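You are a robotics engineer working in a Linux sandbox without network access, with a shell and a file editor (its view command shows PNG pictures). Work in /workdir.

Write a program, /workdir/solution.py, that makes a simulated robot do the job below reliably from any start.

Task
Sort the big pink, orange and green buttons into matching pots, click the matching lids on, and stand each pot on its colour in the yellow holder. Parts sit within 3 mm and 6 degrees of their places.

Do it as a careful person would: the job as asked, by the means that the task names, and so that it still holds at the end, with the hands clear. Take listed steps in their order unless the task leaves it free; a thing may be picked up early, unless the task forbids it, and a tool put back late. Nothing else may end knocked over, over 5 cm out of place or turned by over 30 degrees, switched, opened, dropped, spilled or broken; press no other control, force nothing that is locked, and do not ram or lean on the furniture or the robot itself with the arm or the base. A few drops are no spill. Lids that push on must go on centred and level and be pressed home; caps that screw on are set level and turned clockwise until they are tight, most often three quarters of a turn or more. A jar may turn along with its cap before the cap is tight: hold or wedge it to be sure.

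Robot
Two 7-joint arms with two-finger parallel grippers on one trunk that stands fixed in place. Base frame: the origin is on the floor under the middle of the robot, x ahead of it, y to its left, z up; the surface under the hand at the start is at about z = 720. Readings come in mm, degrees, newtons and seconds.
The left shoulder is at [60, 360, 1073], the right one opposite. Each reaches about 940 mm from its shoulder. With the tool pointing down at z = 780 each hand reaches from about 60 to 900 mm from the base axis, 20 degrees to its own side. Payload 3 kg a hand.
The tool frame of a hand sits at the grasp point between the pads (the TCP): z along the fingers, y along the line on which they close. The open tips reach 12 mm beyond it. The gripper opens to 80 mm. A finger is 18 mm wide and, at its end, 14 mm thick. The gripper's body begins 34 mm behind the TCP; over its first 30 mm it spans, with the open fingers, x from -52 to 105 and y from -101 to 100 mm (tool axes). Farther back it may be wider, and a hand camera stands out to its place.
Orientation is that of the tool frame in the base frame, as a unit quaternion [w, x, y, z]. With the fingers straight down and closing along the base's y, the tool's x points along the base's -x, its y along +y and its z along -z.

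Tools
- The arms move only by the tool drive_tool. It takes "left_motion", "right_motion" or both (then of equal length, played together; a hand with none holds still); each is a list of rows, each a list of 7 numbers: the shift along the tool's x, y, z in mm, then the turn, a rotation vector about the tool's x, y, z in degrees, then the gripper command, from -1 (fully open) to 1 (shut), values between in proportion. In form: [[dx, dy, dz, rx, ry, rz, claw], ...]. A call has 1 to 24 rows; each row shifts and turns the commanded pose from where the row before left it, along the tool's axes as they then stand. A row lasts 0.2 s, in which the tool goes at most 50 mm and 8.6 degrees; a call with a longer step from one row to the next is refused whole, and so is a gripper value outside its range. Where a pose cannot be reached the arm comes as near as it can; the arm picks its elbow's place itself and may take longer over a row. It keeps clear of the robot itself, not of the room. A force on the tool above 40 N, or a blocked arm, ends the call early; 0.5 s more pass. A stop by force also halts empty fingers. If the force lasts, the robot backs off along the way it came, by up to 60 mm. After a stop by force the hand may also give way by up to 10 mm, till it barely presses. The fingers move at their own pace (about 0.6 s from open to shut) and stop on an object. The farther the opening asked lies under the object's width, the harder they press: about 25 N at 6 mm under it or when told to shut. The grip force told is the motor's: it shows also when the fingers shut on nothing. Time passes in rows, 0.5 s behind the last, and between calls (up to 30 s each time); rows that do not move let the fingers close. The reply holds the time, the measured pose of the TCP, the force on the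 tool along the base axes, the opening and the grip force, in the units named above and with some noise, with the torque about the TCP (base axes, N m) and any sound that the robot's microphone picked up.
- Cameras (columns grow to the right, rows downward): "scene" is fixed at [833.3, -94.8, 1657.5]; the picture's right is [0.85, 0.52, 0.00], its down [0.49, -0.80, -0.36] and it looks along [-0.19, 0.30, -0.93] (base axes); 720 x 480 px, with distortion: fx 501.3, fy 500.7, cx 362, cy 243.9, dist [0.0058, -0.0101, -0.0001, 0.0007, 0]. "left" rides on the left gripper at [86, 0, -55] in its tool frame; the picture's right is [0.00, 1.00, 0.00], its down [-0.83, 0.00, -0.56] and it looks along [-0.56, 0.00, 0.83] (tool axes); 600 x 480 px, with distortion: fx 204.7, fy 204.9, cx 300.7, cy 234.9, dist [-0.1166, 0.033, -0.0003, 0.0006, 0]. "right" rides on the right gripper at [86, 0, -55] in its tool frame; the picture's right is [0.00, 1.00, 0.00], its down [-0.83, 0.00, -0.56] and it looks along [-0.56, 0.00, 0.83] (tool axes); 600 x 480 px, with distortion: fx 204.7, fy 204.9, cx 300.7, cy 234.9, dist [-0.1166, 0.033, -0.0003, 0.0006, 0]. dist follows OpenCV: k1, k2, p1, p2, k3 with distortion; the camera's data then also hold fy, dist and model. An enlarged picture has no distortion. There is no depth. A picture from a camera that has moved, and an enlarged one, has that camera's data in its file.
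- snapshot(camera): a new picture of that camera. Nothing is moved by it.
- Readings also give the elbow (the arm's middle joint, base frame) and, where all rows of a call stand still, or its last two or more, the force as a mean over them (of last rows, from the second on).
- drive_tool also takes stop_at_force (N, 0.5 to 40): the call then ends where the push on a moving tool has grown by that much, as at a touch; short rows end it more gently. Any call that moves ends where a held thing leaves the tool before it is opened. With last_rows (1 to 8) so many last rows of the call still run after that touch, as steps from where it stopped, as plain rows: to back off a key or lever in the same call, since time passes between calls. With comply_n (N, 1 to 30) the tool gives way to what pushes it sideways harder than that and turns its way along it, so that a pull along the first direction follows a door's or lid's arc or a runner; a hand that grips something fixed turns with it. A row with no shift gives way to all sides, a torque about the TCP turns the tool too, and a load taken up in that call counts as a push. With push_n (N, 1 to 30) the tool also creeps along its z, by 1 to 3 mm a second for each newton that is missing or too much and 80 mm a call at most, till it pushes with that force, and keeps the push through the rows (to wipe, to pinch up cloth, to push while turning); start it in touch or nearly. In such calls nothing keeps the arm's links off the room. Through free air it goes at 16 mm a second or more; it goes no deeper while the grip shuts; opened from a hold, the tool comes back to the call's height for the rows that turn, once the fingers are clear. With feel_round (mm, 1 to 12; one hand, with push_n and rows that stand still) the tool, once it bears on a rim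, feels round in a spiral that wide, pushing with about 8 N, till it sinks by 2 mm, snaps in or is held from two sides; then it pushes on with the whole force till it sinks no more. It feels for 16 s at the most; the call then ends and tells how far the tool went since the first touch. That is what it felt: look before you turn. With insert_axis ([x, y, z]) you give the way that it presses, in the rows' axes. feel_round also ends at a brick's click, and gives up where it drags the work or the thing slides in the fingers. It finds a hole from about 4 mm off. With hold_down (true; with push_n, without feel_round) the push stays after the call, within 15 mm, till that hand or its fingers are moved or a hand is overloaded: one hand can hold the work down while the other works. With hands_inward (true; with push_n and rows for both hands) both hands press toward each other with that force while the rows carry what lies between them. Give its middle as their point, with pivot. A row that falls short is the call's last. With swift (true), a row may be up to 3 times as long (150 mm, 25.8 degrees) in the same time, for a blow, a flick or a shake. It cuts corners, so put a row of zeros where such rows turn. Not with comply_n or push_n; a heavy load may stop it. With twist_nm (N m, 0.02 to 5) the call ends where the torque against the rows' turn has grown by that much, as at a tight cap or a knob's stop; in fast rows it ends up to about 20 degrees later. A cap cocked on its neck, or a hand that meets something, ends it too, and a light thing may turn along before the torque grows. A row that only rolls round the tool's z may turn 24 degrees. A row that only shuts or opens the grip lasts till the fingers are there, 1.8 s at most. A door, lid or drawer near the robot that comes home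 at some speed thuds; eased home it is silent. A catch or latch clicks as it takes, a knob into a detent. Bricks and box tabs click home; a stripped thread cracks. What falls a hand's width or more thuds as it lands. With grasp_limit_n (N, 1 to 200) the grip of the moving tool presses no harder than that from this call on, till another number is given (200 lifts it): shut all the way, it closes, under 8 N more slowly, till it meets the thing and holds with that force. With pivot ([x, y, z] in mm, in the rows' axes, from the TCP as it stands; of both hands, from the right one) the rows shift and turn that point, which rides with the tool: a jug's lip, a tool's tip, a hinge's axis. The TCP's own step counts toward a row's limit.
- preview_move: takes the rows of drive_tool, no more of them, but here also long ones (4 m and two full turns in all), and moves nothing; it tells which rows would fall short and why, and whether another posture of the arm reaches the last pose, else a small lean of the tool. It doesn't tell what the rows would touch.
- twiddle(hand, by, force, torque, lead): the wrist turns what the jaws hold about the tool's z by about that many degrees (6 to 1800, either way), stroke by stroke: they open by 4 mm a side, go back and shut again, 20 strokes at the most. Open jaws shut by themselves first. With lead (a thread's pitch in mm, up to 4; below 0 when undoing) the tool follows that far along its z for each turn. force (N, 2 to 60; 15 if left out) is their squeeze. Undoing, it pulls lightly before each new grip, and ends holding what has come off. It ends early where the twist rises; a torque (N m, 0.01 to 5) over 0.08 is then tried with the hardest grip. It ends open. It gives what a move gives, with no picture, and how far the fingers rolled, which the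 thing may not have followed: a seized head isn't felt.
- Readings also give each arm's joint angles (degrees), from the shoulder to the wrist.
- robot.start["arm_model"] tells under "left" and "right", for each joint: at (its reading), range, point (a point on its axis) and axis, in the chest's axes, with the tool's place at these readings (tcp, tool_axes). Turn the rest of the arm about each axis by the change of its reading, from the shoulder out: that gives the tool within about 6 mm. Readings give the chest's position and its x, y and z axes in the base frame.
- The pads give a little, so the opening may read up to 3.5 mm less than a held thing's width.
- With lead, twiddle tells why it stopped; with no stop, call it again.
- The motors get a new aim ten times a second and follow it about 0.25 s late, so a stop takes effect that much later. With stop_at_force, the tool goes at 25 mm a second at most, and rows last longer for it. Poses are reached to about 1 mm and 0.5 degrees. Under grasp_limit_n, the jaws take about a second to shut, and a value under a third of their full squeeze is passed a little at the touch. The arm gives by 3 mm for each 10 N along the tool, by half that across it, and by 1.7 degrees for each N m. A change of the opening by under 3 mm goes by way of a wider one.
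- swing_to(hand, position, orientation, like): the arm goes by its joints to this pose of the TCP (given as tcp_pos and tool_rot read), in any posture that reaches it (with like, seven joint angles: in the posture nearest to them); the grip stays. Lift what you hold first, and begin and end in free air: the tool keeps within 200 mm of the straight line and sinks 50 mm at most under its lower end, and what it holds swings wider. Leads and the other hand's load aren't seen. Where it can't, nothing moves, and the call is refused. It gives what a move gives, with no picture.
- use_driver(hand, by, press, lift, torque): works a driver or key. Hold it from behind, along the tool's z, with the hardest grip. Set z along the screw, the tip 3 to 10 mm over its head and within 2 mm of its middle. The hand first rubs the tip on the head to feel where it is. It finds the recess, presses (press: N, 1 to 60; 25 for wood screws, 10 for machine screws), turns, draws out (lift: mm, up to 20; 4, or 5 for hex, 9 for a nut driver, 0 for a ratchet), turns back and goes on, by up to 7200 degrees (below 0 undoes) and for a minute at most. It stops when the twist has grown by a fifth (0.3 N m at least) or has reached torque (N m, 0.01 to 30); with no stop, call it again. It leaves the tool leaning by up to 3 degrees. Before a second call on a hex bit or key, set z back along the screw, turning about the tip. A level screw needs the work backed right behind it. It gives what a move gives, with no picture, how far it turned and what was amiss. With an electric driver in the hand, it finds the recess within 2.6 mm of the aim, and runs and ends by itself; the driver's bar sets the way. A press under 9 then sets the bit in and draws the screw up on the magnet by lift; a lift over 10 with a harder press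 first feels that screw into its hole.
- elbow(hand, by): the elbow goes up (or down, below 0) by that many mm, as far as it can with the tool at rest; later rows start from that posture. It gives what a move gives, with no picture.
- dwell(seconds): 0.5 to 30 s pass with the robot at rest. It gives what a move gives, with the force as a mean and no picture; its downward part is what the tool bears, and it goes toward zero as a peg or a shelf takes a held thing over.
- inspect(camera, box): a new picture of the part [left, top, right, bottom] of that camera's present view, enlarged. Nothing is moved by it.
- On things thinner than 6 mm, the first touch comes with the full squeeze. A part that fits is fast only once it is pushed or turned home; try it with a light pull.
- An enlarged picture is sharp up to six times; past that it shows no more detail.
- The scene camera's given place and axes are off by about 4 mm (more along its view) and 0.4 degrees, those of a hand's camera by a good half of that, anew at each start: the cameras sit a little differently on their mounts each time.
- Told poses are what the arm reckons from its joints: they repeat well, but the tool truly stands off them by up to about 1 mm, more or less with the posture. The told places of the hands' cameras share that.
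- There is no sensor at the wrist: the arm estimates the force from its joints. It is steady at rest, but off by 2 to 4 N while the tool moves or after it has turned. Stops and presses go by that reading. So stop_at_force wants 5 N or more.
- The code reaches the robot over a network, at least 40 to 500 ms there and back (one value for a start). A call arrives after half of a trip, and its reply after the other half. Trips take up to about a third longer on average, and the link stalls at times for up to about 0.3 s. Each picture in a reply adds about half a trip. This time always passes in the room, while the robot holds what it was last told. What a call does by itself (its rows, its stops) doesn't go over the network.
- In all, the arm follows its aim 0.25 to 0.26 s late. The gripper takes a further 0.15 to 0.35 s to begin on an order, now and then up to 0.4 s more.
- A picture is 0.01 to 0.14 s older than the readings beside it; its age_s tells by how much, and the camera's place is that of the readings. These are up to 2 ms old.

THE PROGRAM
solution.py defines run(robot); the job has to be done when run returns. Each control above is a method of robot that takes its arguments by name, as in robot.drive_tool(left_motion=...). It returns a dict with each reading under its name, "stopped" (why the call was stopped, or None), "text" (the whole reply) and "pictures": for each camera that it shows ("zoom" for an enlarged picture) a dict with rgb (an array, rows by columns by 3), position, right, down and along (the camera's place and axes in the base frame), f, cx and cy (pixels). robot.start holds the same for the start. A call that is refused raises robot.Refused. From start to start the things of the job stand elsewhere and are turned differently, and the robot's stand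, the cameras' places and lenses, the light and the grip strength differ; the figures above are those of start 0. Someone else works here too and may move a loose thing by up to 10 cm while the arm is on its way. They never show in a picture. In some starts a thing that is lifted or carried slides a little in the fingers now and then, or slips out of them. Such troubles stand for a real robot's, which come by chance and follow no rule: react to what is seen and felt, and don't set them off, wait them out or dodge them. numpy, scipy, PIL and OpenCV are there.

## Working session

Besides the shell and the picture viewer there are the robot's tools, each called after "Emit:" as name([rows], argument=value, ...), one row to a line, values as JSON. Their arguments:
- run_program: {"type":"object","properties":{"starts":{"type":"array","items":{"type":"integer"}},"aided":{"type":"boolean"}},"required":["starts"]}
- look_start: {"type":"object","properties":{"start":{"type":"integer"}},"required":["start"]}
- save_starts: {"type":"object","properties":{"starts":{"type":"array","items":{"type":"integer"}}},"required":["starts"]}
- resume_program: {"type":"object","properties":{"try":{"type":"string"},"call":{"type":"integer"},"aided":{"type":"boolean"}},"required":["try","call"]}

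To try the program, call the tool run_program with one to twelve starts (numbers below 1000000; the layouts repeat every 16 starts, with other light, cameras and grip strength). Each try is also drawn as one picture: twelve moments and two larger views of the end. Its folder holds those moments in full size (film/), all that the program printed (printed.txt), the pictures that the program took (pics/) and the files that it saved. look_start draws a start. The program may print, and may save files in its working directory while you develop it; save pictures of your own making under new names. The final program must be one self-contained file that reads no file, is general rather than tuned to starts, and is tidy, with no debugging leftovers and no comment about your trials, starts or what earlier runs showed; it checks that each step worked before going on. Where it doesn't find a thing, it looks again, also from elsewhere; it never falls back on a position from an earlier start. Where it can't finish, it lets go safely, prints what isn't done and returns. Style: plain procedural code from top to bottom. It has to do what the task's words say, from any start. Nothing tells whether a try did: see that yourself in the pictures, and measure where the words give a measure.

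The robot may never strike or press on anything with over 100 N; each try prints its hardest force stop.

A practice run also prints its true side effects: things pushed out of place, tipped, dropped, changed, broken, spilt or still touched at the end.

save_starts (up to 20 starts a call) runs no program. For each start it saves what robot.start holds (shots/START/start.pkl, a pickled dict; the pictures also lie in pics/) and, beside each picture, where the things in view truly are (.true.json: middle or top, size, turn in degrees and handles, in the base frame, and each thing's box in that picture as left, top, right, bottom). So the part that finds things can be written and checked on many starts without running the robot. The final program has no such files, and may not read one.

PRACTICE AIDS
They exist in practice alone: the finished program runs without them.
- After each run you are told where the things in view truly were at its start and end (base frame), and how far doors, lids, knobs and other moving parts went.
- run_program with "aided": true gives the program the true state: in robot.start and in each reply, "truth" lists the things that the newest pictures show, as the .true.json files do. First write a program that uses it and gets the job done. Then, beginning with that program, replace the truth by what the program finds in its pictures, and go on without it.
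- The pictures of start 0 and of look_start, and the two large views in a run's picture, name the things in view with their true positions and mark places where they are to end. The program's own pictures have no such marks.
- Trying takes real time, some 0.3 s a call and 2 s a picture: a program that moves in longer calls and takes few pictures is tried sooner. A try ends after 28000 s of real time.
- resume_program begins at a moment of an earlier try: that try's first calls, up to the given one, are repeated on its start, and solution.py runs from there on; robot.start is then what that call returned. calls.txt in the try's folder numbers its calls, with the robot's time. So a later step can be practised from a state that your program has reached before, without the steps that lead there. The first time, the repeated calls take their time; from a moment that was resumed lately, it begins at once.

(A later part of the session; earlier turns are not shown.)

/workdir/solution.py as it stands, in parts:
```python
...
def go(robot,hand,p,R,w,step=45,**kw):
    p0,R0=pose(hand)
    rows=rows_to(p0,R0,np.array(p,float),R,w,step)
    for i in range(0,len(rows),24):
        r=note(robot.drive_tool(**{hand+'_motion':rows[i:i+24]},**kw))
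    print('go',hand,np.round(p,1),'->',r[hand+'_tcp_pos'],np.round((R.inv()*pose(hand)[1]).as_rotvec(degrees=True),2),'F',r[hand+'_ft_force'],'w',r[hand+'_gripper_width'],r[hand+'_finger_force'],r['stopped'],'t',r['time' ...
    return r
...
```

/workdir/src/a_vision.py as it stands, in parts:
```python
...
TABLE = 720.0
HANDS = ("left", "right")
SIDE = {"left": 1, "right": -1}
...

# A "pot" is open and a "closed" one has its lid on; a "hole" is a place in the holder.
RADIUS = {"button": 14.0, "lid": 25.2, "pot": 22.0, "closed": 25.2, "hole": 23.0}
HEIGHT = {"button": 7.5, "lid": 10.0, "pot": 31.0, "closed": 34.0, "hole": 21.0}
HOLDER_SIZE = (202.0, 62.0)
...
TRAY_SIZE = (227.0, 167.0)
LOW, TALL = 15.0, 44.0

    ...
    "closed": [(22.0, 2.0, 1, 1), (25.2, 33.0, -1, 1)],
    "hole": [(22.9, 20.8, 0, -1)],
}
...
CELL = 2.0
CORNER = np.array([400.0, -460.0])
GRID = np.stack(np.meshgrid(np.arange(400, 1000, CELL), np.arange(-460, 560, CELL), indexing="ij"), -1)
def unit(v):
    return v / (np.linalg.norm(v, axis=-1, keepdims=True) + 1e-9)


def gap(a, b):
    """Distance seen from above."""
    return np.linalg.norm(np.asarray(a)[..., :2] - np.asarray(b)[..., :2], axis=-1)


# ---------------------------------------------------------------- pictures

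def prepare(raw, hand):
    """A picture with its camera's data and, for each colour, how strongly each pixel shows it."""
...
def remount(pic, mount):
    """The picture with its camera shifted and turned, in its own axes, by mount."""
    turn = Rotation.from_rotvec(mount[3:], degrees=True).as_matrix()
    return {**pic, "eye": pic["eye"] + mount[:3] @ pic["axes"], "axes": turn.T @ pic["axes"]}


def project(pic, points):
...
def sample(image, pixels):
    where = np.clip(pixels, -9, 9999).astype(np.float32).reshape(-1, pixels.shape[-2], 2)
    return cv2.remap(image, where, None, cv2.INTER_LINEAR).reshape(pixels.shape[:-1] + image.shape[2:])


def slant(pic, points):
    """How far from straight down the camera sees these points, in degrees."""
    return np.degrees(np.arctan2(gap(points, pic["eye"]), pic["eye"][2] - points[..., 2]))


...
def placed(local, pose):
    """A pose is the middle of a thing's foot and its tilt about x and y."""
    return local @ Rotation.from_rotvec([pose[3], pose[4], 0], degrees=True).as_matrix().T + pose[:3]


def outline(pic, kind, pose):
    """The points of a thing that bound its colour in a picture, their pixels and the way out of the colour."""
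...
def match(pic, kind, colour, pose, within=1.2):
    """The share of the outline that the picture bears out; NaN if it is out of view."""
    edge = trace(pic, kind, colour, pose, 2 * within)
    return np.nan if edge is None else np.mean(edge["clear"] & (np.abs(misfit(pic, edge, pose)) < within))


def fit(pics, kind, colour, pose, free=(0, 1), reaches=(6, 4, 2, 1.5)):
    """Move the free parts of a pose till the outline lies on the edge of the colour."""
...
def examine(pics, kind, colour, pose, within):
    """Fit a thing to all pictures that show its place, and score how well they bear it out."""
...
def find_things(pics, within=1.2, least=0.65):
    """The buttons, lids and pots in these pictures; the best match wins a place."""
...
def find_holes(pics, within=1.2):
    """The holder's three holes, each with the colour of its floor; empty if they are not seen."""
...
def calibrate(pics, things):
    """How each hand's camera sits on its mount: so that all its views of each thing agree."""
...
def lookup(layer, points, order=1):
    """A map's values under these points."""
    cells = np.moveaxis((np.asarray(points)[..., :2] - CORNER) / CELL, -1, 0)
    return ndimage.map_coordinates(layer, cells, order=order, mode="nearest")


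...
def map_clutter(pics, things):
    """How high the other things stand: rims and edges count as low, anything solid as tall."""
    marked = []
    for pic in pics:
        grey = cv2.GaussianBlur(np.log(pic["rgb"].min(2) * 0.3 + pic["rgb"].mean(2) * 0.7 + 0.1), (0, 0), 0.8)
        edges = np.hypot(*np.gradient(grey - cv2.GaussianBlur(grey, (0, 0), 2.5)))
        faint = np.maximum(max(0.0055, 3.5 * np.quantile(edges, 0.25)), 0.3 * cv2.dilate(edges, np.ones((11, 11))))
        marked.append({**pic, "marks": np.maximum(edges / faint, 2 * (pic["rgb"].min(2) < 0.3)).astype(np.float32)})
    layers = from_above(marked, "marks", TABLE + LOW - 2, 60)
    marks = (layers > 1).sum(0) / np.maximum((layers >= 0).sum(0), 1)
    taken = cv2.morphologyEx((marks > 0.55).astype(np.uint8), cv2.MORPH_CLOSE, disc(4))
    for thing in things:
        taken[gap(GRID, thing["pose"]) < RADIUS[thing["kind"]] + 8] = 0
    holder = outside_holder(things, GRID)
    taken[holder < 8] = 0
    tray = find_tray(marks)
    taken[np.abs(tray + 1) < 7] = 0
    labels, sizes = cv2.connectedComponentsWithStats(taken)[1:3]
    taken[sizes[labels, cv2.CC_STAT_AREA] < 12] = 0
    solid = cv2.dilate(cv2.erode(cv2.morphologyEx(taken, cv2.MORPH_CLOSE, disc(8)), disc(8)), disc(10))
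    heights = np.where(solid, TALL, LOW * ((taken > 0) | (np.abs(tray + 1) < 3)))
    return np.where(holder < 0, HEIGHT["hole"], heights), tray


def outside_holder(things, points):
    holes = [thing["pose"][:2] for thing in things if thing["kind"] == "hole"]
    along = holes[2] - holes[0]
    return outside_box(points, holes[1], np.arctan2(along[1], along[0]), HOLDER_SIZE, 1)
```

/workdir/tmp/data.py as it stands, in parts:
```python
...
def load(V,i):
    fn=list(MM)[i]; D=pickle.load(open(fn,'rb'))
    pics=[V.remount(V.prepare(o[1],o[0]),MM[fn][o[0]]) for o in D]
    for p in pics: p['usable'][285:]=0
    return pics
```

View /workdir/tmp/a.png

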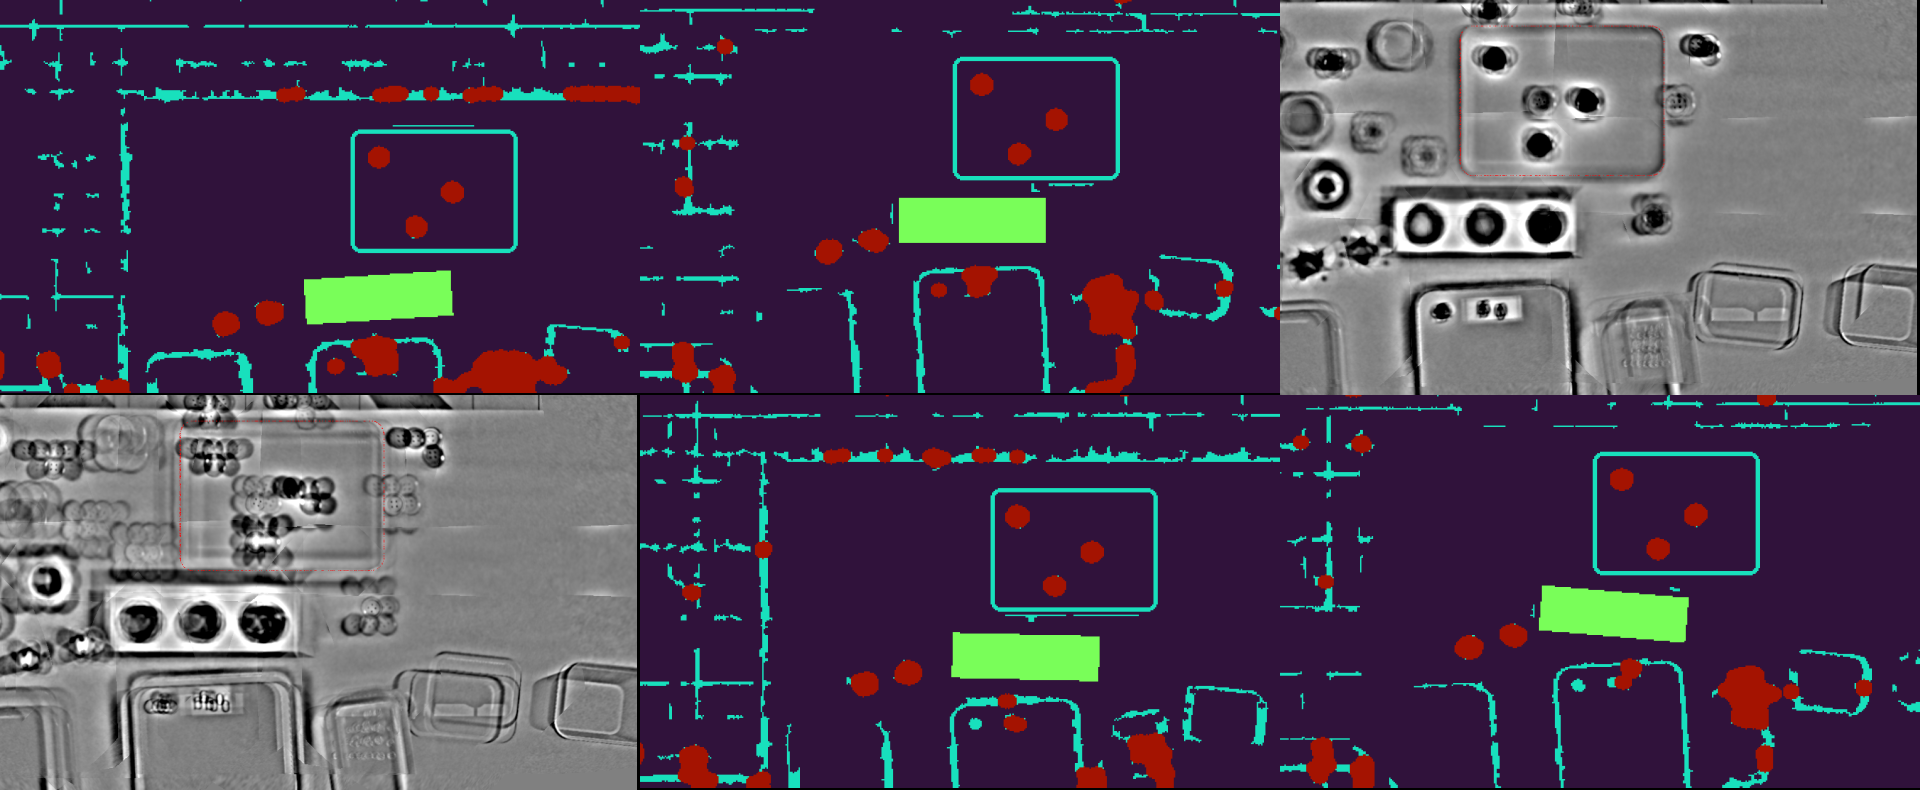

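```bash
cd /workdir; sed -i '/^    print(max(best))$/d; s/taken\[np.abs(tray + 1) < 7\]/taken[np.abs(tray) < 11]/' src/a_vision.py
cat > src/b_motion.py <<'E'


# ---------------------------------------------------------------- moving the arms
# An aim is the place of the TCP, the heading (the way that the hand's camera faces) and the lean
# of the fingertips toward that heading. Leaning outward lengthens an arm's reach.

SHOULDER = {hand: np.array([60.0, 360.0 * SIDE[hand], 1073.0]) for hand in HANDS}
WRIST_BEHIND, WRIST_ASIDE, ARM_SPAN = 207.0, 88.0, 714.0
TIP = 12.0
SAFE_Z = TABLE + TALL + 24
ROW_TIME = 0.2


def tool_turn(aims):
    aims = np.asarray(aims)
    return Rotation.from_euler("ZY", np.stack([aims[..., 3], 180 - aims[..., 4]], -1), degrees=True)


def bearing(hand, places):
    out = np.asarray(places)[..., :2] - SHOULDER[hand][:2]
    return np.degrees(np.arctan2(out[..., 1], out[..., 0]))


def stretch(hand, aims):
    """How far the wrist is from the shoulder at these aims."""
    axis = tool_turn(aims).apply([0, 0, 1])
    out = aims[..., :3] - WRIST_BEHIND * axis - SHOULDER[hand]
    return np.hypot((out * axis).sum(-1), np.linalg.norm(np.cross(out, axis), axis=-1) - WRIST_ASIDE)


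def within_reach(hand, aim):
    aim = np.array(aim, float)
    while stretch(hand, aim) > ARM_SPAN + 2:
        aim[:2] -= unit(aim[:2] - SHOULDER[hand][:2])
    return aim


def at_height(aim, z):
    return np.array([aim[0], aim[1], z, aim[3], aim[4]])


def measured(world, hand):
    w, x, y, z = world["reply"][hand + "_tool_rot"]
    return np.array(world["reply"][hand + "_tcp_pos"], float), Rotation.from_quat([x, y, z, w])


def aim_of(world, hand):
    """The commanded pose as an aim, its heading counted the way the wrist has come."""
    at, (x, y, z) = world[hand]["at"], world[hand]["turn"].as_matrix().T
    ahead = bearing(hand, at)
    twist = ((np.degrees(np.arctan2(-y[0], y[1])) - ahead) * SIDE[hand] + 225) % 360 - 225
    return np.array([*at, ahead + twist * SIDE[hand], np.degrees(np.arctan2(-x[2], -z[2]))])


def miss(world, hand):
    """How far the tool is from its commanded pose, in mm and in degrees."""
    at, turn = measured(world, hand)
    return np.linalg.norm(at - world[hand]["at"]), np.degrees((turn.inv() * world[hand]["turn"]).magnitude())


def resume_from_reading(world, hand):
    world[hand]["at"], world[hand]["turn"] = measured(world, hand)


def drive(world, steps, **options):
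    """One call: each hand makes its steps (shift and turn) with its present opening."""
    motions = {hand + "_motion": [[*map(float, step), 1 - world[hand]["opening"] / 40] for step in steps[hand]]
               for hand in steps}
    world["reply"] = world["robot"].drive_tool(**motions, **options)
    world["heard"] += str(world["reply"].get("heard", ""))
    return not world["reply"]["stopped"]


def follow(world, paths, **options):
    """Drive the hands through their lists of aims, one to a row; False if they stop or fall short."""
    count = max(len(path) for path in paths.values())
    for first in range(0, count, 24):
        steps = {hand: [] for hand in paths}
        for hand, path in paths.items():
            arm = world[hand]
            for aim in (path + path[-1:] * (count - len(path)))[first:first + 24]:
                back, turn = arm["turn"].inv(), tool_turn(aim)
                steps[hand].append([*back.apply(aim[:3] - arm["at"]), *(back * turn).as_rotvec(degrees=True)])
                arm["at"], arm["turn"] = aim[:3], turn
        if not drive(world, steps, **options) or max(max(miss(world, hand)) for hand in paths) > 5:
            for hand in paths:
                resume_from_reading(world, hand)
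            return False
    return True


def path_to(world, hand, goals, speed):
    path = [aim_of(world, hand)]
    for goal in goals:
        change = goal - path[-1]
        rows = max(1, np.linalg.norm(change[:3]) / (speed * ROW_TIME), np.hypot(*change[3:]) / 7.2)
        path += list(np.linspace(path[-1], goal, int(np.ceil(rows)) + 1)[1:])
    return [within_reach(hand, aim) for aim in path[1:]]


def move(world, hand, *goals, speed=200, **options):
    """Go through these aims in straight lines and come to rest."""
    path = path_to(world, hand, goals, speed)
    return follow(world, {hand: path + path[-1:]}, **options)


def settle(world, hand, aim, within):
    """Take up what the tool stands off an aim that it has gone to."""
    for _ in range(3):
        shift, turn = miss(world, hand)
        if shift < within and turn < 0.6:
            return
        resume_from_reading(world, hand)
        move(world, hand, aim)


def set_opening(world, hand, opening):
    world[hand]["opening"] = opening
    drive(world, {hand: [np.zeros(6)]})


def rise(world, hand, z=SAFE_Z):
    aim = aim_of(world, hand)
    return aim[2] > z - 1 or move(world, hand, at_height(aim, min(aim[2] + 6, z)), at_height(aim, z), speed=100)


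def park(world, hand):
    aim = np.array([500, 420 * SIDE[hand], TABLE + 200, 0, 0])
    if gap(aim_of(world, hand), aim) > 20:
        rise(world, hand, SAFE_Z + 30)
        move(world, hand, aim)


def holding(world, hand):
    thing = world[hand]["held"]
    return thing is not None and -5 < world["reply"][hand + "_gripper_width"] - 2 * RADIUS[thing["kind"]] < 2


def note_grip(world, hand, pose):
    """Keep where the held thing sits in the tool's frame."""
    at, turn = measured(world, hand)
    world[hand]["foot"] = turn.inv().apply(pose[:3] - at)
    world[hand]["axis"] = turn.inv().apply(placed(np.array([0, 0, 1.0]), pose) - pose[:3])


def held_pose(arm, at, turn):
    axis = turn.apply(arm["axis"])
    tilt = unit(np.cross([0, 0, 1], axis)) * np.degrees(np.arccos(np.clip(axis[2], -1, 1)))
    return np.array([*(at + turn.apply(arm["foot"])), *tilt[:2]])


# ---------------------------------------------------------------- looking

FINGER_ROW = 285


def shell(kind, pose, spare=0.0):
    """Points round the foot and the top of a thing."""
    angles = np.linspace(0, 2 * np.pi, 24, endpoint=False)
    ring = (RADIUS[kind] + spare) * np.stack([np.cos(angles), np.sin(angles), 0 * angles], 1)
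    return placed(np.vstack([ring, ring + [0, 0, HEIGHT[kind]]]), pose)


def camera_at(world, hand, at, turn):
    """The data of a hand's camera for this pose of the tool."""
    lens = world[hand]["lens"]
    return remount({**lens, "eye": at + turn.apply(lens["eye"]), "axes": turn.apply(lens["axes"])}, world["mounts"][hand])


def wide_picture(world, hand):
    pic = prepare(world["robot"].snapshot(camera=hand)["pictures"][hand], hand)
    pic["usable"][FINGER_ROW:] = 0
    return remount(pic, world["mounts"][hand])


def close_picture(world, hand, points):
    """An enlarged picture that shows these points."""
    pixels = project(camera_at(world, hand, *measured(world, hand)), points)
    size = world[hand]["lens"]["size"]
    half = size * np.clip((np.ptp(pixels, axis=0) / size).max(), 0.25, 0.9) / 2
    middle = np.clip((pixels.min(0) + pixels.max(0)) / 2, half, size - half)
    box = np.rint([*(middle - half), *(middle + half)]).astype(int).tolist()
    return remount(prepare(world["robot"].inspect(camera=hand, box=box)["pictures"]["zoom"], hand), world["mounts"][hand])


def viewpoint(world, hand, aim, thing):
    """The aim nearest to this one from which a thing shows well, past the fingers and what they hold."""
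    arm, turn = world[hand], tool_turn(aim)
    camera = camera_at(world, hand, aim[:3], turn)
    shifts = np.array(list(itertools.product(range(-80, 81, 8), range(-80, 81, 8), range(0, 61, 10))), float)
    points = shell(thing["kind"], thing["pose"], 4)
    if thing["kind"] == "pot":
        points = placed(outline(camera, "pot", thing["pose"])[0] * 1.15, thing["pose"])
        points = np.vstack([points, thing["pose"][:3] + [0, 0, HEIGHT["pot"]]])
    free = np.ones(arm["lens"]["size"][::-1], np.float32)
    free[FINGER_ROW:] = 0
    if arm["held"]:
        hidden = project(camera, shell(arm["held"]["kind"], held_pose(arm, aim[:3], turn), 2))
        cv2.fillConvexPoly(free, cv2.convexHull(hidden.astype(np.int32)), 0)
    cost = np.linalg.norm(shifts * [1, 1, 1.5], axis=1)
    cost += 3000 * (1 - sample(free, project(camera, points - shifts[:, None]))).mean(1)
    cost += 50 * np.maximum(stretch(hand, aim + np.pad(shifts, ((0, 0), (0, 2)))) - ARM_SPAN, 0)
    if thing["kind"] != "hole":
        cost += 20 * np.maximum(30 - slant(camera, thing["pose"][:3] - shifts), 0)
    return aim + np.pad(shifts[cost.argmin()], (0, 2))


def locate(pic, thing):
    """Bring a thing's place up to date from a close picture; False if it is not about where it was."""
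    pose = fit([pic], thing["kind"], thing["colour"], thing["pose"], reaches=(7, 5, 3, 1.5, 1))
    if not match(pic, thing["kind"], thing["colour"], pose) > 0.6:
        return False
    thing["pose"] = pose
    return True


def select(world, kind, colour=None):
    return [t for t in world["things"] if t["kind"] == kind and colour in (None, t["colour"])]


def sweep(world):
    """Pictures of the whole work place from both hands; each sweep stands a little elsewhere."""
    shift = (0, 1, -1)[world["sweeps"] % 3]
    world["sweeps"] += 1
    pics = []
    for hand in HANDS:
        rise(world, hand, SAFE_Z + 30)
    for x, twist, ys in ((580, 0, (380, 220, 60)), (680, -90, (0, 160, 320)), (760, -180, (380, 220, 60))):
        for pair in zip(ys, ys[::-1]):
            aims = {hand: np.array([x + 10 * shift, y * SIDE[hand] + 25 * shift, TABLE + 170 + 12 * shift,
                                    twist * SIDE[hand], 0]) for hand, y in zip(HANDS, pair)}
            paths = {hand: path_to(world, hand, [aims[hand]], 220) for hand in HANDS}
            follow(world, {hand: path + path[-1:] for hand, path in paths.items()})
            pics += [wide_picture(world, hand) for hand in HANDS]
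    return pics


def survey(world):
    """Find everything anew; False if the holder is not seen."""
    pics = sweep(world)
    if not world["things"]:
        mounts = calibrate(pics, find_things(pics, 3) + find_holes(pics, 3))
        pics = [remount(pic, mounts[pic["hand"]]) for pic in pics]
        world["mounts"] = {hand: world["mounts"][hand] + mounts[hand] for hand in HANDS}
    holes, things = find_holes(pics), find_things(pics)
    if not holes:
        return False
    stood = [examine(pics, "stood", hole["colour"], hole["pose"], 1.2) for hole in holes]
    stood = [pot for pot, hole in zip(stood, holes) if pot["score"] > 0.5 and np.linalg.norm(pot["pose"] - hole["pose"]) < 4]
    vessels = stood + [t for t in things if t["kind"] == "pot"]
    things = [t for t in things if not any(v is not t and v["colour"] == t["colour"] and gap(v["pose"], t["pose"]) < 12 for v in vessels)]
    world["things"] = things + stood + holes
    world["clutter"], world["tray"] = map_clutter(pics, world["things"])
    world["places"] += [thing["pose"][:2] for thing in world["things"]]
    hull = cv2.convexHull(np.rint((np.array(world["places"]) - CORNER) / CELL).astype(np.int32)[:, ::-1].copy())
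    world["table"] = cv2.fillConvexPoly(np.zeros(GRID.shape[:2], np.uint8), hull, 1)
    return True
E
cat > src/c_task.py <<'E'


# ---------------------------------------------------------------- planning

LEANS = (0, 8, -8, 15, -15, -22, -29, -36)
# How far above a thing's foot the fingertips end, and how wide they open round it.
GRIP_HEIGHT = {"button": 1.7, "lid": 2.2, "closed": 21.0}
OPENING = {"button": 37.0, "lid": 60.0, "closed": 60.0}
# How far above the foot of its pot or hole a thing's foot is let go.
SEAT = {"button": 32.5, "lid": 24.0, "closed": 4.0}
ENOUGH_ROOM = 1.5


def underside(opening):
    """Points on the underside of the hand in the tool's frame: fingers, body, bracket and camera."""
    finger = list(itertools.product(np.linspace(-9, 9, 5), opening / 2 + np.linspace(0, 15, 4), (TIP, -5)))
    finger += [(x, opening / 2 + y, z) for x in (-10, 0, 10) for y, z in ((20, -13), (26, -23))]
    rest = list(itertools.product((-17, 0, 17), np.linspace(-101, 101, 17), [-34]))
    rest += [(x, y, z) for y in (-18, 0, 18) for x, z in ((-53, -42), (-35, -42), (70, -52), (87, -40), (105, -52))]
    return np.vstack([finger, np.multiply(finger, [1, -1, 1]), rest])


def distance_from(mask):
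    """Each cell's distance from the masked ones; below 0 inside them."""
    mask = mask.astype(np.uint8)
    return CELL * (cv2.distanceTransform(1 - mask, cv2.DIST_L2, 0) - cv2.distanceTransform(mask, cv2.DIST_L2, 0) - 0.5)


def room_maps(world, *ignored):
    """For each height that something has, the distance from all that is at least so high."""
    heights = TABLE + world["clutter"]
    for thing in world["things"]:
        if not any(thing is other for other in ignored):
            under = gap(GRID, thing["pose"]) < RADIUS[thing["kind"]] + 1
            heights[under] = np.maximum(heights[under], np.ceil(shell(thing["kind"], thing["pose"])[:, 2].max()))
    return [(z, distance_from(heights >= z)) for z in np.unique(heights) if z > TABLE]


def room(maps, aims, opening):
    """How far the hand stays from everything when it comes straight down to each of these aims."""
    points = underside(opening) @ tool_turn(aims).as_matrix().transpose(0, 2, 1) + aims[:, None, :3]
    least = np.where(points[..., 2] < TABLE, -50.0, 50.0)
    for z, distance in maps:
        low = points[..., 2] < z + 1.5
        least[low] = np.minimum(least[low], lookup(distance, points[low]))
    return least.min(1)


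def stances(maps, hand, thing, foot, lean):
    """The aims within reach for holding a thing with its foot there: (merit, room, aim) each."""
    z = foot[2] + GRIP_HEIGHT[thing["kind"]] + TIP * np.cos(np.radians(lean)) + 9 * abs(np.sin(np.radians(lean)))
    aims = np.array([[*foot[:2], z, bearing(hand, foot) + twist * SIDE[hand], lean] for twist in range(-192, 97, 6)])
    aims = aims[stretch(hand, aims) < ARM_SPAN]
    if not len(aims):
        return []
    rooms = room(maps, aims, OPENING[thing["kind"]])
    merits = np.minimum(rooms, 8) + 0.1 * np.minimum(rooms, 20) - 30 * (rooms < ENOUGH_ROOM)
    merits -= 0.12 * abs(lean) + 0.25 * np.maximum(stretch(hand, aims) - ARM_SPAN + 16, 0)
    return sorted(zip(merits, rooms, aims), key=lambda stance: -stance[0])


def best_carry(world, maps, thing, start, end):
    """The best hand and aims for taking a thing from one place to another; None if no hand reaches both."""
    best = None
    for hand, lean in itertools.product(HANDS, LEANS):
        heading = aim_of(world, hand)[3]
        takes = stances(maps, hand, thing, start, lean)
        puts = takes and stances(maps, hand, thing, end, lean)
        for take, put in itertools.product(takes, puts):
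            merit = take[0] + put[0] - 0.004 * abs(take[2][3] - heading) - 0.01 * abs(take[2][3] - put[2][3])
            if best is None or merit > best["merit"]:
                best = {"merit": merit, "hand": hand, "take": take[2], "put": put[2], "room": (take[1], put[1]), "end": end}
    return best


def free_spots(world, maps, thing, between):
    """Level places with room for a thing, the roomiest and least out of the way between two places first."""
    spare = np.minimum(maps[0][1], -distance_from(world["table"]) + 25) - RADIUS[thing["kind"]]
    worth = np.minimum(spare, 28) - 0.03 * (gap(GRID, between[0]) + gap(GRID, between[1]))
    worth -= 0.2 * np.maximum(np.maximum(gap(GRID, SHOULDER["left"]), gap(GRID, SHOULDER["right"])) - 765, 0)
    worth[spare < 8] = -np.inf
    spots = []
    while len(spots) < 6 and np.isfinite(worth.max()):
        cell = np.unravel_index(worth.argmax(), worth.shape)
        spots.append(np.array([*GRID[cell], TABLE + TRAY_FLOOR * (world["tray"][cell] < 0)]))
        worth[gap(GRID, GRID[cell]) < 35] = -np.inf
    return spots


def plan(world, thing, target):
    """How to carry a thing to its target or, if no one grip does for both ends, to a free spot on the way.

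    None if the fingers have no room to take it.
    """
    maps = room_maps(world, thing, target)
    start, end = thing["pose"][:3], target["pose"][:3] + [0, 0, SEAT[thing["kind"]]]
    direct = best_carry(world, maps, thing, start, end)
    options = [(direct["merit"], {**direct, "direct": True})] if direct else []
    if not direct or direct["merit"] < 6:
        for i, spot in enumerate(free_spots(world, room_maps(world, thing), thing, (start, end))):
            first, second = best_carry(world, maps, thing, start, spot), best_carry(world, maps, thing, spot, end)
            if first and second:
                options.append((first["merit"] + second["merit"] - 25 - 0.3 * i, {**first, "direct": False}))
    options = [option for option in options if option[1]["room"][0] >= ENOUGH_ROOM]
    return max(options, key=lambda option: option[0])[1] if options else None


def detour(world, thing, start, end):
    """A place to go by, so that a carried thing passes over the table and not over open pots or the holder."""
    risk = 1 + 10.0 * (distance_from(world["table"]) > 0) + 4 * (outside_holder(world["things"], GRID) < 15)
    for pot in select(world, "pot"):
        risk += 10 * (pot["colour"] != thing["colour"]) * np.clip((55 - gap(GRID, pot["pose"])) / 15, 0, 1)
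    vias = np.vstack([GRID[::10, ::10].reshape(-1, 2), (start[:2] + end[:2]) / 2])
    shares = np.linspace(0, 1, 40)[:, None, None]
    cost = sum(lookup(risk, p[:2] + shares * (vias - p[:2])).mean(0) * gap(vias, p) for p in (start, end))
    via = vias[cost.argmin()]
    share = gap(via, start) / (gap(via, start) + gap(via, end) + 1e-9)
    return np.array([*via, *(start + share * (end - start))[2:]])


# ---------------------------------------------------------------- handling

def approach(world, hand, thing, aim, opening):
    """Look at a thing from close by and stop over it; gives the aim moved along with it, or None."""
    park(world, HANDS[1 - HANDS.index(hand)])
    rise(world, hand)
    world[hand]["opening"] = opening
    before = thing["pose"]
    if not move(world, hand, viewpoint(world, hand, at_height(aim, SAFE_Z), thing)):
        return None
    if not locate(close_picture(world, hand, shell(thing["kind"], before, 12)), thing):
        return None
    aim = aim + np.pad((thing["pose"] - before)[:2], (0, 3))
    if not move(world, hand, at_height(aim, SAFE_Z - 5)):
        return None
    settle(world, hand, at_height(aim, SAFE_Z - 5), 1.0)
    return aim


def pick(world, hand, thing, aim):
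    aim = approach(world, hand, thing, aim, OPENING[thing["kind"]])
    if aim is None:
        return False
    lower(world, hand, aim, 7)
    if measured(world, hand)[0][2] > aim[2] + 2.5:
        return False
    set_opening(world, hand, 0)
    world[hand]["held"] = thing
    note_grip(world, hand, thing["pose"])
    world[hand]["foot"][1] = 0
    return holding(world, hand)


def lower(world, hand, aim, force):
    """Go straight down to an aim, the last of the way slowly; False if something is touched before."""
    path = path_to(world, hand, [at_height(aim, aim[2] + 4)], 20)
    path += [at_height(aim, aim[2] + above) for above in (2.5, 1.2, 0)]
    return follow(world, {hand: path}, stop_at_force=force)


def let_go(world, hand):
    """Open the fingers, if they are on something, and take the hand up."""
    if world[hand]["held"]:
        set_opening(world, hand, OPENING[world[hand]["held"]["kind"]])
        world[hand]["held"] = None
    rise(world, hand)


def carry(world, hand, aim, target):
    """Lift the held thing over all else and bring it to an aim, or to where it lets the target be seen."""
    thing = world[hand]["held"]
    z = SAFE_Z + GRIP_HEIGHT[thing["kind"]] - 2
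    if not (rise(world, hand, z) and holding(world, hand)):
        return False
    goal = viewpoint(world, hand, at_height(aim, z), target) if target else at_height(aim, z)
    return move(world, hand, detour(world, thing, aim_of(world, hand), goal), goal, speed=130) and holding(world, hand)


def check_grip(world, hand, pic):
    """See how the held thing sits in the fingers by now."""
    kind, colour = world[hand]["held"]["kind"], world[hand]["held"]["colour"]
    pose = fit([pic], kind, colour, held_pose(world[hand], *measured(world, hand)), free=range(3), reaches=(7, 5, 3))
    pose = fit([pic], kind, colour, pose, free=range(5), reaches=(4, 3, 2, 1, 1))
    if not match(pic, kind, colour, pose, 0.7) > 0.6:
        return False
    note_grip(world, hand, pose)
    return True


def aim_to_place(world, hand, foot):
    """The aim that brings the held thing there, level."""
    arm, aim = world[hand], aim_of(world, hand)
    level = np.degrees(np.arctan2(-arm["axis"][0], -arm["axis"][2]))
    if abs(level - aim[4]) > 1.5:
        aim[4] = level
    aim[:3] = foot - tool_turn(aim).apply(arm["foot"])
    return aim


def set_down(world, hand, aim, foot):
    """Lower the held thing till it stands, and let it go."""
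    thing = world[hand]["held"]
    lower(world, hand, at_height(aim, aim[2] - 0.5), 6)
    arrived = holding(world, hand) and abs(measured(world, hand)[0][2] - aim[2]) < 3
    let_go(world, hand)
    thing["pose"] = np.array([*foot, 0, 0])
    return arrived


def put_in_pot(world, hand, aim, pot):
    button = world[hand]["held"]
    aim[2] = max(aim[2], pot["pose"][2] + HEIGHT["pot"] + 1.5 - tool_turn(aim).apply(underside(0))[:, 2].min())
    lower(world, hand, aim, 7)
    if not holding(world, hand):
        return False
    let_go(world, hand)
    ahead = np.radians(aim[3])
    move(world, hand, at_height(aim + [45 * np.cos(ahead), 45 * np.sin(ahead), 0, 0, -aim[4]], SAFE_Z + 30))
    close_picture(world, hand, shell("pot", pot["pose"], 8))
    world["things"] = [t for t in world["things"] if t is not button]
    return True


def click_on(world, hand, aim, pot):
    lid = world[hand]["held"]
    above = at_height(aim, aim[2] + 10)
    if not (lower(world, hand, above, 7) and holding(world, hand)):
        return False
    settle(world, hand, above, 0.5)
    world["heard"] = ""
    move(world, hand, at_height(aim, aim[2] - 12), speed=5, stop_at_force=18)
    if "snap" not in world["heard"]:
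        return False
    move(world, hand, aim, speed=20)
    let_go(world, hand)
    world["things"] = [t for t in world["things"] if t is not lid]
    pot["kind"] = "closed"
    move(world, hand, viewpoint(world, hand, aim_of(world, hand), pot))
    return locate(close_picture(world, hand, shell("closed", pot["pose"], 12)), pot)


def stand_in(world, hand, aim, hole):
    pot = world[hand]["held"]
    above = at_height(aim, aim[2] - SEAT["closed"] + HEIGHT["hole"] + 3)
    if not (lower(world, hand, above, 7) and holding(world, hand)):
        return False
    settle(world, hand, above, 0.4)
    move(world, hand, at_height(aim, aim[2] - 2), speed=6, stop_at_force=7)
    if measured(world, hand)[0][2] > aim[2] + 3:
        down = measured(world, hand)[1].inv().apply([0, 0, -1]).tolist()
        drive(world, {hand: [np.zeros(6)] * 12}, push_n=8, feel_round=3, insert_axis=down)
        resume_from_reading(world, hand)
    if measured(world, hand)[0][2] > aim[2] + 3:
        return False
    let_go(world, hand)
    pot.update(kind="stood", pose=hole["pose"])
    return True


FINISH = {"button": put_in_pot, "lid": click_on, "closed": stand_in}


def deliver(world, hand, target):
    """Look at the held thing and its target together, and put the one to the other."""
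    kind = world[hand]["held"]["kind"]
    points = shell(kind, held_pose(world[hand], *measured(world, hand)), 8)
    pic = close_picture(world, hand, np.vstack([points, shell(target["kind"], target["pose"], 10)]))
    if not (check_grip(world, hand, pic) and locate(pic, target)):
        return False
    aim = aim_to_place(world, hand, target["pose"][:3] + [0, 0, SEAT[kind]])
    if not (move(world, hand, at_height(aim, aim[2] + 24), speed=100) and holding(world, hand)):
        return False
    return FINISH[kind](world, hand, aim, target)


def slide_free(world, thing):
    """Draw a thing that the fingers cannot get round to a roomier place, with shut fingertips on its top."""
    maps, start = room_maps(world, thing), thing["pose"][:3]
    hand = min(HANDS, key=lambda h: gap(start, SHOULDER[h]))
    spare = np.minimum(maps[0][1], -distance_from(world["table"]) + RADIUS[thing["kind"]] + 5)
    ends = [start + [far * np.cos(a), far * np.sin(a), 0] for far in (15, 25, 40) for a in np.radians(range(0, 360, 15))]
    least = min(lookup(spare, [start])[0], RADIUS[thing["kind"]] + 2) - 2
    ends = [end for end in ends if lookup(spare, np.linspace(start, end, 10)).min() > least]
    ends = [(s[0] - 0.05 * gap(start, end), end) for end in ends for lean in (0, -22) for s in stances(maps, hand, thing, end, lean)[:1]]
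    top = start + [0, 0, HEIGHT[thing["kind"]] - GRIP_HEIGHT[thing["kind"]]]
    aims = np.array([s[2] for lean in LEANS for s in stances(maps, hand, thing, top, lean)])
    if not ends or not len(aims):
        return False
    shift = np.pad(max(ends, key=lambda end: end[0])[1] - start, (0, 2))
    aims += 3 * unit(shift)
    rooms = np.minimum(room(maps, aims, 0), room(maps, aims + shift, 0))
    aim = approach(world, hand, thing, aims[(np.minimum(rooms, 8) - 0.2 * np.abs(aims[:, 4])).argmax()], 0)
    if aim is None or not lower(world, hand, at_height(aim, aim[2] + 3), 7):
        return False
    move(world, hand, at_height(aim, aim[2] - 3), speed=5, stop_at_force=5)
    step = np.pad(tool_turn(aim).inv().apply(shift[:3]) / 14, (0, 3))
    drive(world, {hand: [np.zeros(6)] * 3 + [step] * 14}, push_n=4)
    resume_from_reading(world, hand)
    thing["pose"] = thing["pose"] + shift
    return rise(world, hand)


def transfer(world, thing, target):
    """Bring a thing one step nearer to its target; False if that did not go as planned."""
    route = plan(world, thing, target)
    if route is None:
        return slide_free(world, thing)
    hand = route["hand"]
    done = pick(world, hand, thing, route["take"])
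    taken, origin = aim_of(world, hand), thing["pose"][:3]
    if route["direct"]:
        done = done and carry(world, hand, route["put"], target) and deliver(world, hand, target)
    else:
        done = done and carry(world, hand, route["put"], None) and set_down(world, hand, route["put"], route["end"])
    if holding(world, hand) and carry(world, hand, taken, None):
        set_down(world, hand, taken, origin)
    let_go(world, hand)
    return done


# ---------------------------------------------------------------- the job

STAGES = (("button", "pot"), ("lid", "pot"), ("closed", "hole"))


def begin(robot):
    world = {"robot": robot, "reply": robot.start, "heard": "", "sweeps": 0, "things": [], "places": [],
             "mounts": {hand: np.zeros(6) for hand in HANDS}}
    for hand in HANDS:
        at, turn = measured(world, hand)
        pic = prepare(robot.start["pictures"][hand], hand)
        lens = {"eye": turn.inv().apply(pic["eye"] - at), "axes": turn.inv().apply(pic["axes"]), "focal": pic["focal"],
                "centre": pic["centre"], "dist": pic["dist"], "size": np.array(pic["usable"].shape[::-1])}
        world[hand] = {"at": at, "turn": turn, "opening": 60.0, "held": None, "lens": lens}
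    return world


def run(robot):
    world = begin(robot)
    survey(world)
    for kind, goal in STAGES:
        for _ in range(24):
            jobs = [(thing, target) for thing in select(world, kind) for target in select(world, goal, thing["colour"])]
            if not jobs:
                break
            thing, target = min(jobs, key=lambda job: gap(job[0]["pose"], job[1]["pose"]))
            if not transfer(world, thing, target):
                if world["sweeps"] > 6:
                    return
                survey(world)
    survey(world)
    for hand in HANDS:
        park(world, hand)
E
python3 - <<'E'
s=open('/workdir/src/a_vision.py').read()
s=s.replace('"closed": 25.2, "hole": 23.0}','"closed": 25.2, "stood": 25.2, "hole": 23.0}').replace('"closed": 34.0, "hole": 21.0}','"closed": 34.0, "stood": 38.0, "hole": 21.0}')
s=s.replace('    "hole": [(22.9','    "stood": [(25.2, 28.0, 1, 1), (25.2, 37.0, -1, 1)],\n    "hole": [(22.9').replace('LOW, TALL =','TRAY_FLOOR = 4.0\nLOW, TALL =')
s=s.replace('''# A "pot" is open and a "closed" one has its lid on; a "hole" is a place in the holder.''','''# A "pot" is open, a "closed" one has its lid on and a "stood" one is in a "hole" of the holder.''')
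open('/workdir/src/a_vision.py','w').write(s)
E
cat > src/z_debug.py <<'E'


# ---- development only
import pickle, traceback, time as _time
np.set_printoptions(precision=1, suppress=True, linewidth=250)
_L = {'f': None, 'truth': [], 'n': 0, 'depth': 0, 't': 0}
def _log(*a):
    print('  ' * _L['depth'], *a, file=_L['f'], flush=True)
class _Proxy:
    def __init__(s, r): s.r = r; s.start = r.start
    def __getattr__(s, name):
        def call(**kw):
            out = getattr(s.r, name)(**kw); _L['n'] += 1
            if out.get('pictures'):
                _L['truth'] = out.get('truth', []); _L['pic'] = _L['n']; _L.setdefault('seen', []).extend(_L['truth'])
            if name == 'drive_tool':
                _L['t'] = out['time']
                hs = [h for h in HANDS if h + '_motion' in kw]
                if len(hs) == 1 or out['stopped']:
                    h = hs[0]
                    extra = [l for l in out['text'].split('\n') if not l.startswith(('left', 'right', 'chest', 'time', 'stops so'))]
                    _log('.', _L['n'], out['time'], h, len(kw[h + '_motion']), {k: v for k, v in kw.items() if 'motion' not in k and 'axis' not in k} or '', out[h + '_tcp_pos'], 'F', out[h + '_ft_force'], 'w', out[h + '_gripper_width'], out[h + '_finger_force'], 'J', np.round(out[h + '_joint angles']).astype(int), *extra)
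            return out
        return call
def _name(t): return '%s %s %s' % (t['colour'], t['kind'], t['pose'])
def _true(kind, pose):
    key = {'button': 'coat button', 'lid': 'pot lid', 'hole': 'pot holder'}.get(kind, 'button pot')
    mid = placed(np.array([0, 0, HEIGHT['pot' if key == 'button pot' else kind] / 2]), pose)
    ts = [t for t in _L['truth'] if t['name'] == key]
    if not ts: return ''
    t = min(ts, key=lambda t: np.linalg.norm(t['centre'] - mid))
    return 'err %s tilt %s' % (mid - t['centre'], t['tilt'])
def _wrap(name, before=None, after=None):
    f = globals().get(name)
    if f is None: return
    def g(*a, **k):
        if before: _log(name, '#%d' % _L['n'], before(*a, **k))
        _L['depth'] += bool(before)
        try: r = f(*a, **k)
        finally: _L['depth'] -= bool(before)
        if after: _log('FAIL' if r is False else '=', name, '#%d' % _L['n'], after(r, *a, **k))
        return r
    globals()[name] = g
def _surveyed(r, w, *a):
    _L['truth'] = _L.pop('seen', [])
    if 'clutter' in w:
        im = cv2.applyColorMap((w['clutter'] * 5.5).astype(np.uint8), cv2.COLORMAP_TURBO)
        for t in w['things']: cv2.circle(im, tuple(((t['pose'][:2] - CORNER) / CELL)[::-1].astype(int).tolist()), int(RADIUS[t['kind']] / CELL), (255, 255, 255))
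        cv2.imwrite('map%d.png' % w['sweeps'], im)
    odd = {(t['name'], tuple(t['centre']), t['tilt']) for t in _L['truth'] if t['tilt'] > 2}
    return ' '.join('%s:%d' % (k, len(select(w, k))) for k in RADIUS) + ' mounts %s' % w['mounts'] + ' tilted %s' % odd + ''.join('\n      . %s %.2f %s' % (_name(t), t['score'], _true(t['kind'], t['pose'])) for t in w['things'])
def _potted(r, w, h, aim, pot):
    return [(t['name'][-3:], (np.array(t['centre']) - pot['pose'][:3]).round().astype(int).tolist(), t['tilt']) for t in _L['truth'] if gap(t['centre'], pot['pose']) < 25]
def _presurvey(w, *a):
    _L['seen'] = []; return 't=%s' % _L['t']
def _pretransfer(w, a, b=None):
    pickle.dump({k: v for k, v in w.items() if k not in ('robot', 'reply')}, open('world%d.pkl' % _L['n'], 'wb'))
    return 't=%s %s -> %s' % (_L['t'], _name(a), b and _name(b))
_wrap('survey', _presurvey, _surveyed)
_wrap('transfer', _pretransfer, lambda r, *a: '')
_wrap('plan', None, lambda r, *a: r and '%s direct=%s merit %.1f room %s take %s put %s' % (r['hand'], r['direct'], r['merit'], np.array(r['room']), r['take'], r['put']))
_wrap('locate', None, lambda r, pic, t, *a: '%s %.2f %s' % (_name(t), match(pic, t['kind'], t['colour'], t['pose']), _true(t['kind'], t['pose'])))
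def _grip(r, w, h, pic):
    p = held_pose(w[h], *measured(w, h)); t = w[h]['held']
    return 'foot %s pose %s %.2f %s' % (w[h]['foot'], p, match(pic, t['kind'], t['colour'], p, 0.7), _true(t['kind'], p))
_wrap('check_grip', None, _grip)
for _n in ('pick', 'carry', 'set_down', 'slide_free'): _wrap(_n, None, lambda r, *a, **k: '')
for _k, _f in list(FINISH.items()):
    _wrap(_f.__name__, lambda w, h, aim, t: aim, _potted); FINISH[_k] = globals()[_f.__name__]
_run = run
def run(robot):
    _L['f'] = open('log.txt', 'w'); t = _time.time()
    try: _run(_Proxy(robot))
    except Exception: _log('FAIL crash', traceback.format_exc()); raise
    _log('real', _time.time() - t)
E
cat > build.sh <<'E'
cd /workdir; cat src/a_vision.py src/b_motion.py src/c_task.py > src/whole.py
if [ "$1" = final ]; then cp src/whole.py solution.py; else cat src/whole.py src/z_debug.py $1 > solution.py; fi
python3 -c "import solution"
E
sh build.sh
cat > tmp/t6.py <<'E'
import sys,pickle,time; sys.path[:0]=['/workdir/src','/workdir/tmp']
import whole as V, data, numpy as np
np.set_printoptions(precision=0,suppress=True,linewidth=200)
class R: start=pickle.load(open('/workdir/shots/0/start.pkl','rb'))
for i in (1,3):
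    w=V.begin(R); V.sweep=lambda w: data.load(V,i); V.survey(w); t=time.time()
    for kind,goal in V.STAGES:
        for _ in range(24):
            jobs=[(a,b) for a in V.select(w,kind) for b in V.select(w,goal,a['colour'])]
            if not jobs: break
            a,b=min(jobs,key=lambda j:V.gap(j[0]['pose'],j[1]['pose']))
            r=V.plan(w,a,b)
            print(kind,a['colour'],r and (r['hand'],r['direct'],round(r['merit']),np.array(r['room']),r['take'],r['put'],round(V.stretch(r['hand'],r['put']))).__str__().replace('array',''))
            if r and not r['direct']: a['pose']=np.array([*r['end'],0,0]); continue
            if kind=='closed': a.update(kind='stood',pose=b['pose']); continue
            w['things']=[x for x in w['things'] if x is not a]
            if kind=='lid': b['kind']='closed'
    print(time.time()-t)
E
python3 tmp/t6.py
```

```text
button pink ('right', True, 19, ([13., 50.]), ([658., -40., 734.,  52.,   0.]), ([ 734., -100.,  766.,   51.,    0.]), 642)
button orange ('right', True, 17, ([18., 45.]), ([708., -29., 735.,  87.,   8.]), ([ 842., -236.,  768.,   63.,    8.]), 696)
button pink ('left', True, 13, ([20., 50.]), ([ 881.,  197.,  737., -185.,  -22.]), ([ 734., -100.,  769., -184.,  -22.]), 681)
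button green ('left', False, 19, ([12., 24.]), ([687., 203., 738., -92.,   0.]), ([702., -42., 734., -92.,   0.]), 682)
button green ('right', True, 19, ([23., 20.]), ([702., -42., 734.,  86.,   0.]), ([ 814., -152.,  766.,   87.,    0.]), 701)
button pink ('left', True, 16, ([20., 50.]), ([786., 287., 736.,   0.,  15.]), ([ 734., -100.,  768.,    2.,   15.]), 698)
button orange ('right', True, 14, ([ 7., 24.]), ([598., 129., 733.,  -6.,   0.]), ([ 842., -236.,  766.,   -3.,    0.]), 711)
button orange ('left', False, 19, ([21., 22.]), ([823., 228., 734., -10.,   0.]), ([704., -42., 734., -68.,   0.]), 684)
button orange ('right', True, 18, ([21., 45.]), ([704., -42., 735.,  86.,   8.]), ([ 842., -236.,  768.,   63.,    8.]), 696)
button green ('left', False, 19, ([18., 22.]), ([618., 280., 734., -20.,   0.]), ([702., -42., 734., -68.,   0.]), 682)
button green ('right', True, 19, ([23., 20.]), ([702., -42., 734.,  86.,   0.]), ([ 814., -152.,  766.,   87.,    0.]), 701)
button green ('left', False, 20, ([50., 22.]), ([707., 326., 734., -69.,   0.]), ([702., -42., 734., -68.,   0.]), 682)
button green ('right', True, 19, ([23., 20.]), ([702., -42., 734.,  86.,   0.]), ([ 814., -152.,  766.,   87.,    0.]), 701)
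lid orange ('right', True, 18, ([29., 20.]), ([ 735., -202.,  735.,    1.,    8.]), ([ 842., -236.,  760.,    3.,    8.]), 687)
lid pink ('right', True, 20, ([24., 50.]), ([ 643., -251.,  734.,  -31.,    0.]), ([ 734., -100.,  758.,  -33.,    0.]), 644)
lid green ('right', True, 19, ([45., 19.]), ([ 638., -126.,  734.,   -8.,    0.]), ([ 814., -152.,  758.,   -9.,    0.]), 702)
closed green ('right', True, 12, ([17., 22.]), ([ 814., -152.,  756.,  201.,  -29.]), ([846., -26., 760., 203., -29.]), 699)
closed pink ('left', True, 16, ([50., 50.]), ([ 734., -100.,  755.,   -4.,   15.]), ([840., 110., 759.,  -6.,  15.]), 695)
closed orange ('right', False, 18, ([20., 46.]), ([ 842., -236.,  754.,    3.,    8.]), ([702., -56., 754.,   1.,   8.]), 610)
closed orange ('left', True, 5, ([50.,  3.]), ([ 702.,  -56.,  755., -213.,  -22.]), ([ 843.,   42.,  760., -214.,  -22.]), 704)
7.430792570114136
button pink ('right', True, 19, ([14., 50.]), ([650., -78., 733., -22.,   0.]), ([751., -13., 767., -21.,   0.]), 692)
button green ('right', True, 19, ([26., 45.]), ([ 753., -210.,  733.,    0.,    0.]), ([798., -96., 766.,   2.,   0.]), 703)
button green ('right', True, 15, ([ 6., 45.]), ([ 597., -103.,  733.,    2.,    0.]), ([798., -96., 766.,   2.,   0.]), 703)
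button green ('right', True, 18, ([ 9., 45.]), ([601., 151., 734.,   1.,   0.]), ([798., -96., 766.,   2.,   0.]), 703)
button pink ('left', True, 18, ([27., 50.]), ([803., 336., 734.,  -2.,   0.]), ([751., -13., 767.,  -4.,   0.]), 704)
button pink ('left', True, 18, ([19., 50.]), ([678., 334., 734.,  -2.,   0.]), ([751., -13., 767.,  -4.,   0.]), 704)
button orange ('right', True, 18, ([ 9., 50.]), ([598.,  77., 734.,  -3.,   0.]), ([ 828., -205.,  766.,   -1.,    0.]), 702)
button orange ('left', False, 12, ([ 8., 20.]), ([865., 214., 735., -46.,  15.]), ([658., -74., 736., -60.,  15.]), 625)
button orange ('right', True, 19, ([21., 48.]), ([658., -74., 734., -34.,   0.]), ([ 828., -205.,  766.,  -37.,    0.]), 702)
button orange ('left', False, 20, ([50., 22.]), ([738., 382., 734., -34.,   0.]), ([658., -74., 734., -36.,   0.]), 664)
button orange ('right', True, 19, ([21., 48.]), ([658., -74., 734., -34.,   0.]), ([ 828., -205.,  766.,  -37.,    0.]), 702)
lid orange ('right', True, 19, ([32., 44.]), ([ 716., -111.,  734.,    3.,    0.]), ([ 828., -205.,  758.,    5.,    0.]), 703)
lid green ('right', True, 18, ([20., 26.]), ([638.,  -7., 734.,  37.,   0.]), ([798., -96., 758.,  38.,   0.]), 704)
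lid pink ('right', True, 20, ([21., 29.]), ([ 626., -197.,  734.,   -2.,    0.]), ([751., -13., 759.,  -3.,   0.]), 694)
closed green ('left', True, 6, ([21., 16.]), ([ 798.,  -96.,  756., -206.,  -36.]), ([ 856.,    6.,  760., -216.,  -36.]), 708)
closed pink ('left', True, 16, ([50., 50.]), ([751., -13., 755.,   2.,  15.]), ([843., 141., 759.,   2.,  15.]), 690)
closed orange ('right', False, 18, ([43., 50.]), ([ 828., -205.,  753.,   -1.,    0.]), ([732.,  -4., 753.,  -2.,   0.]), 682)
closed orange ('left', True, 7, ([50.,  3.]), ([ 732.,   -4.,  755., -208.,  -22.]), ([ 849.,   74.,  760., -212.,  -22.]), 699)
5.501929521560669
```

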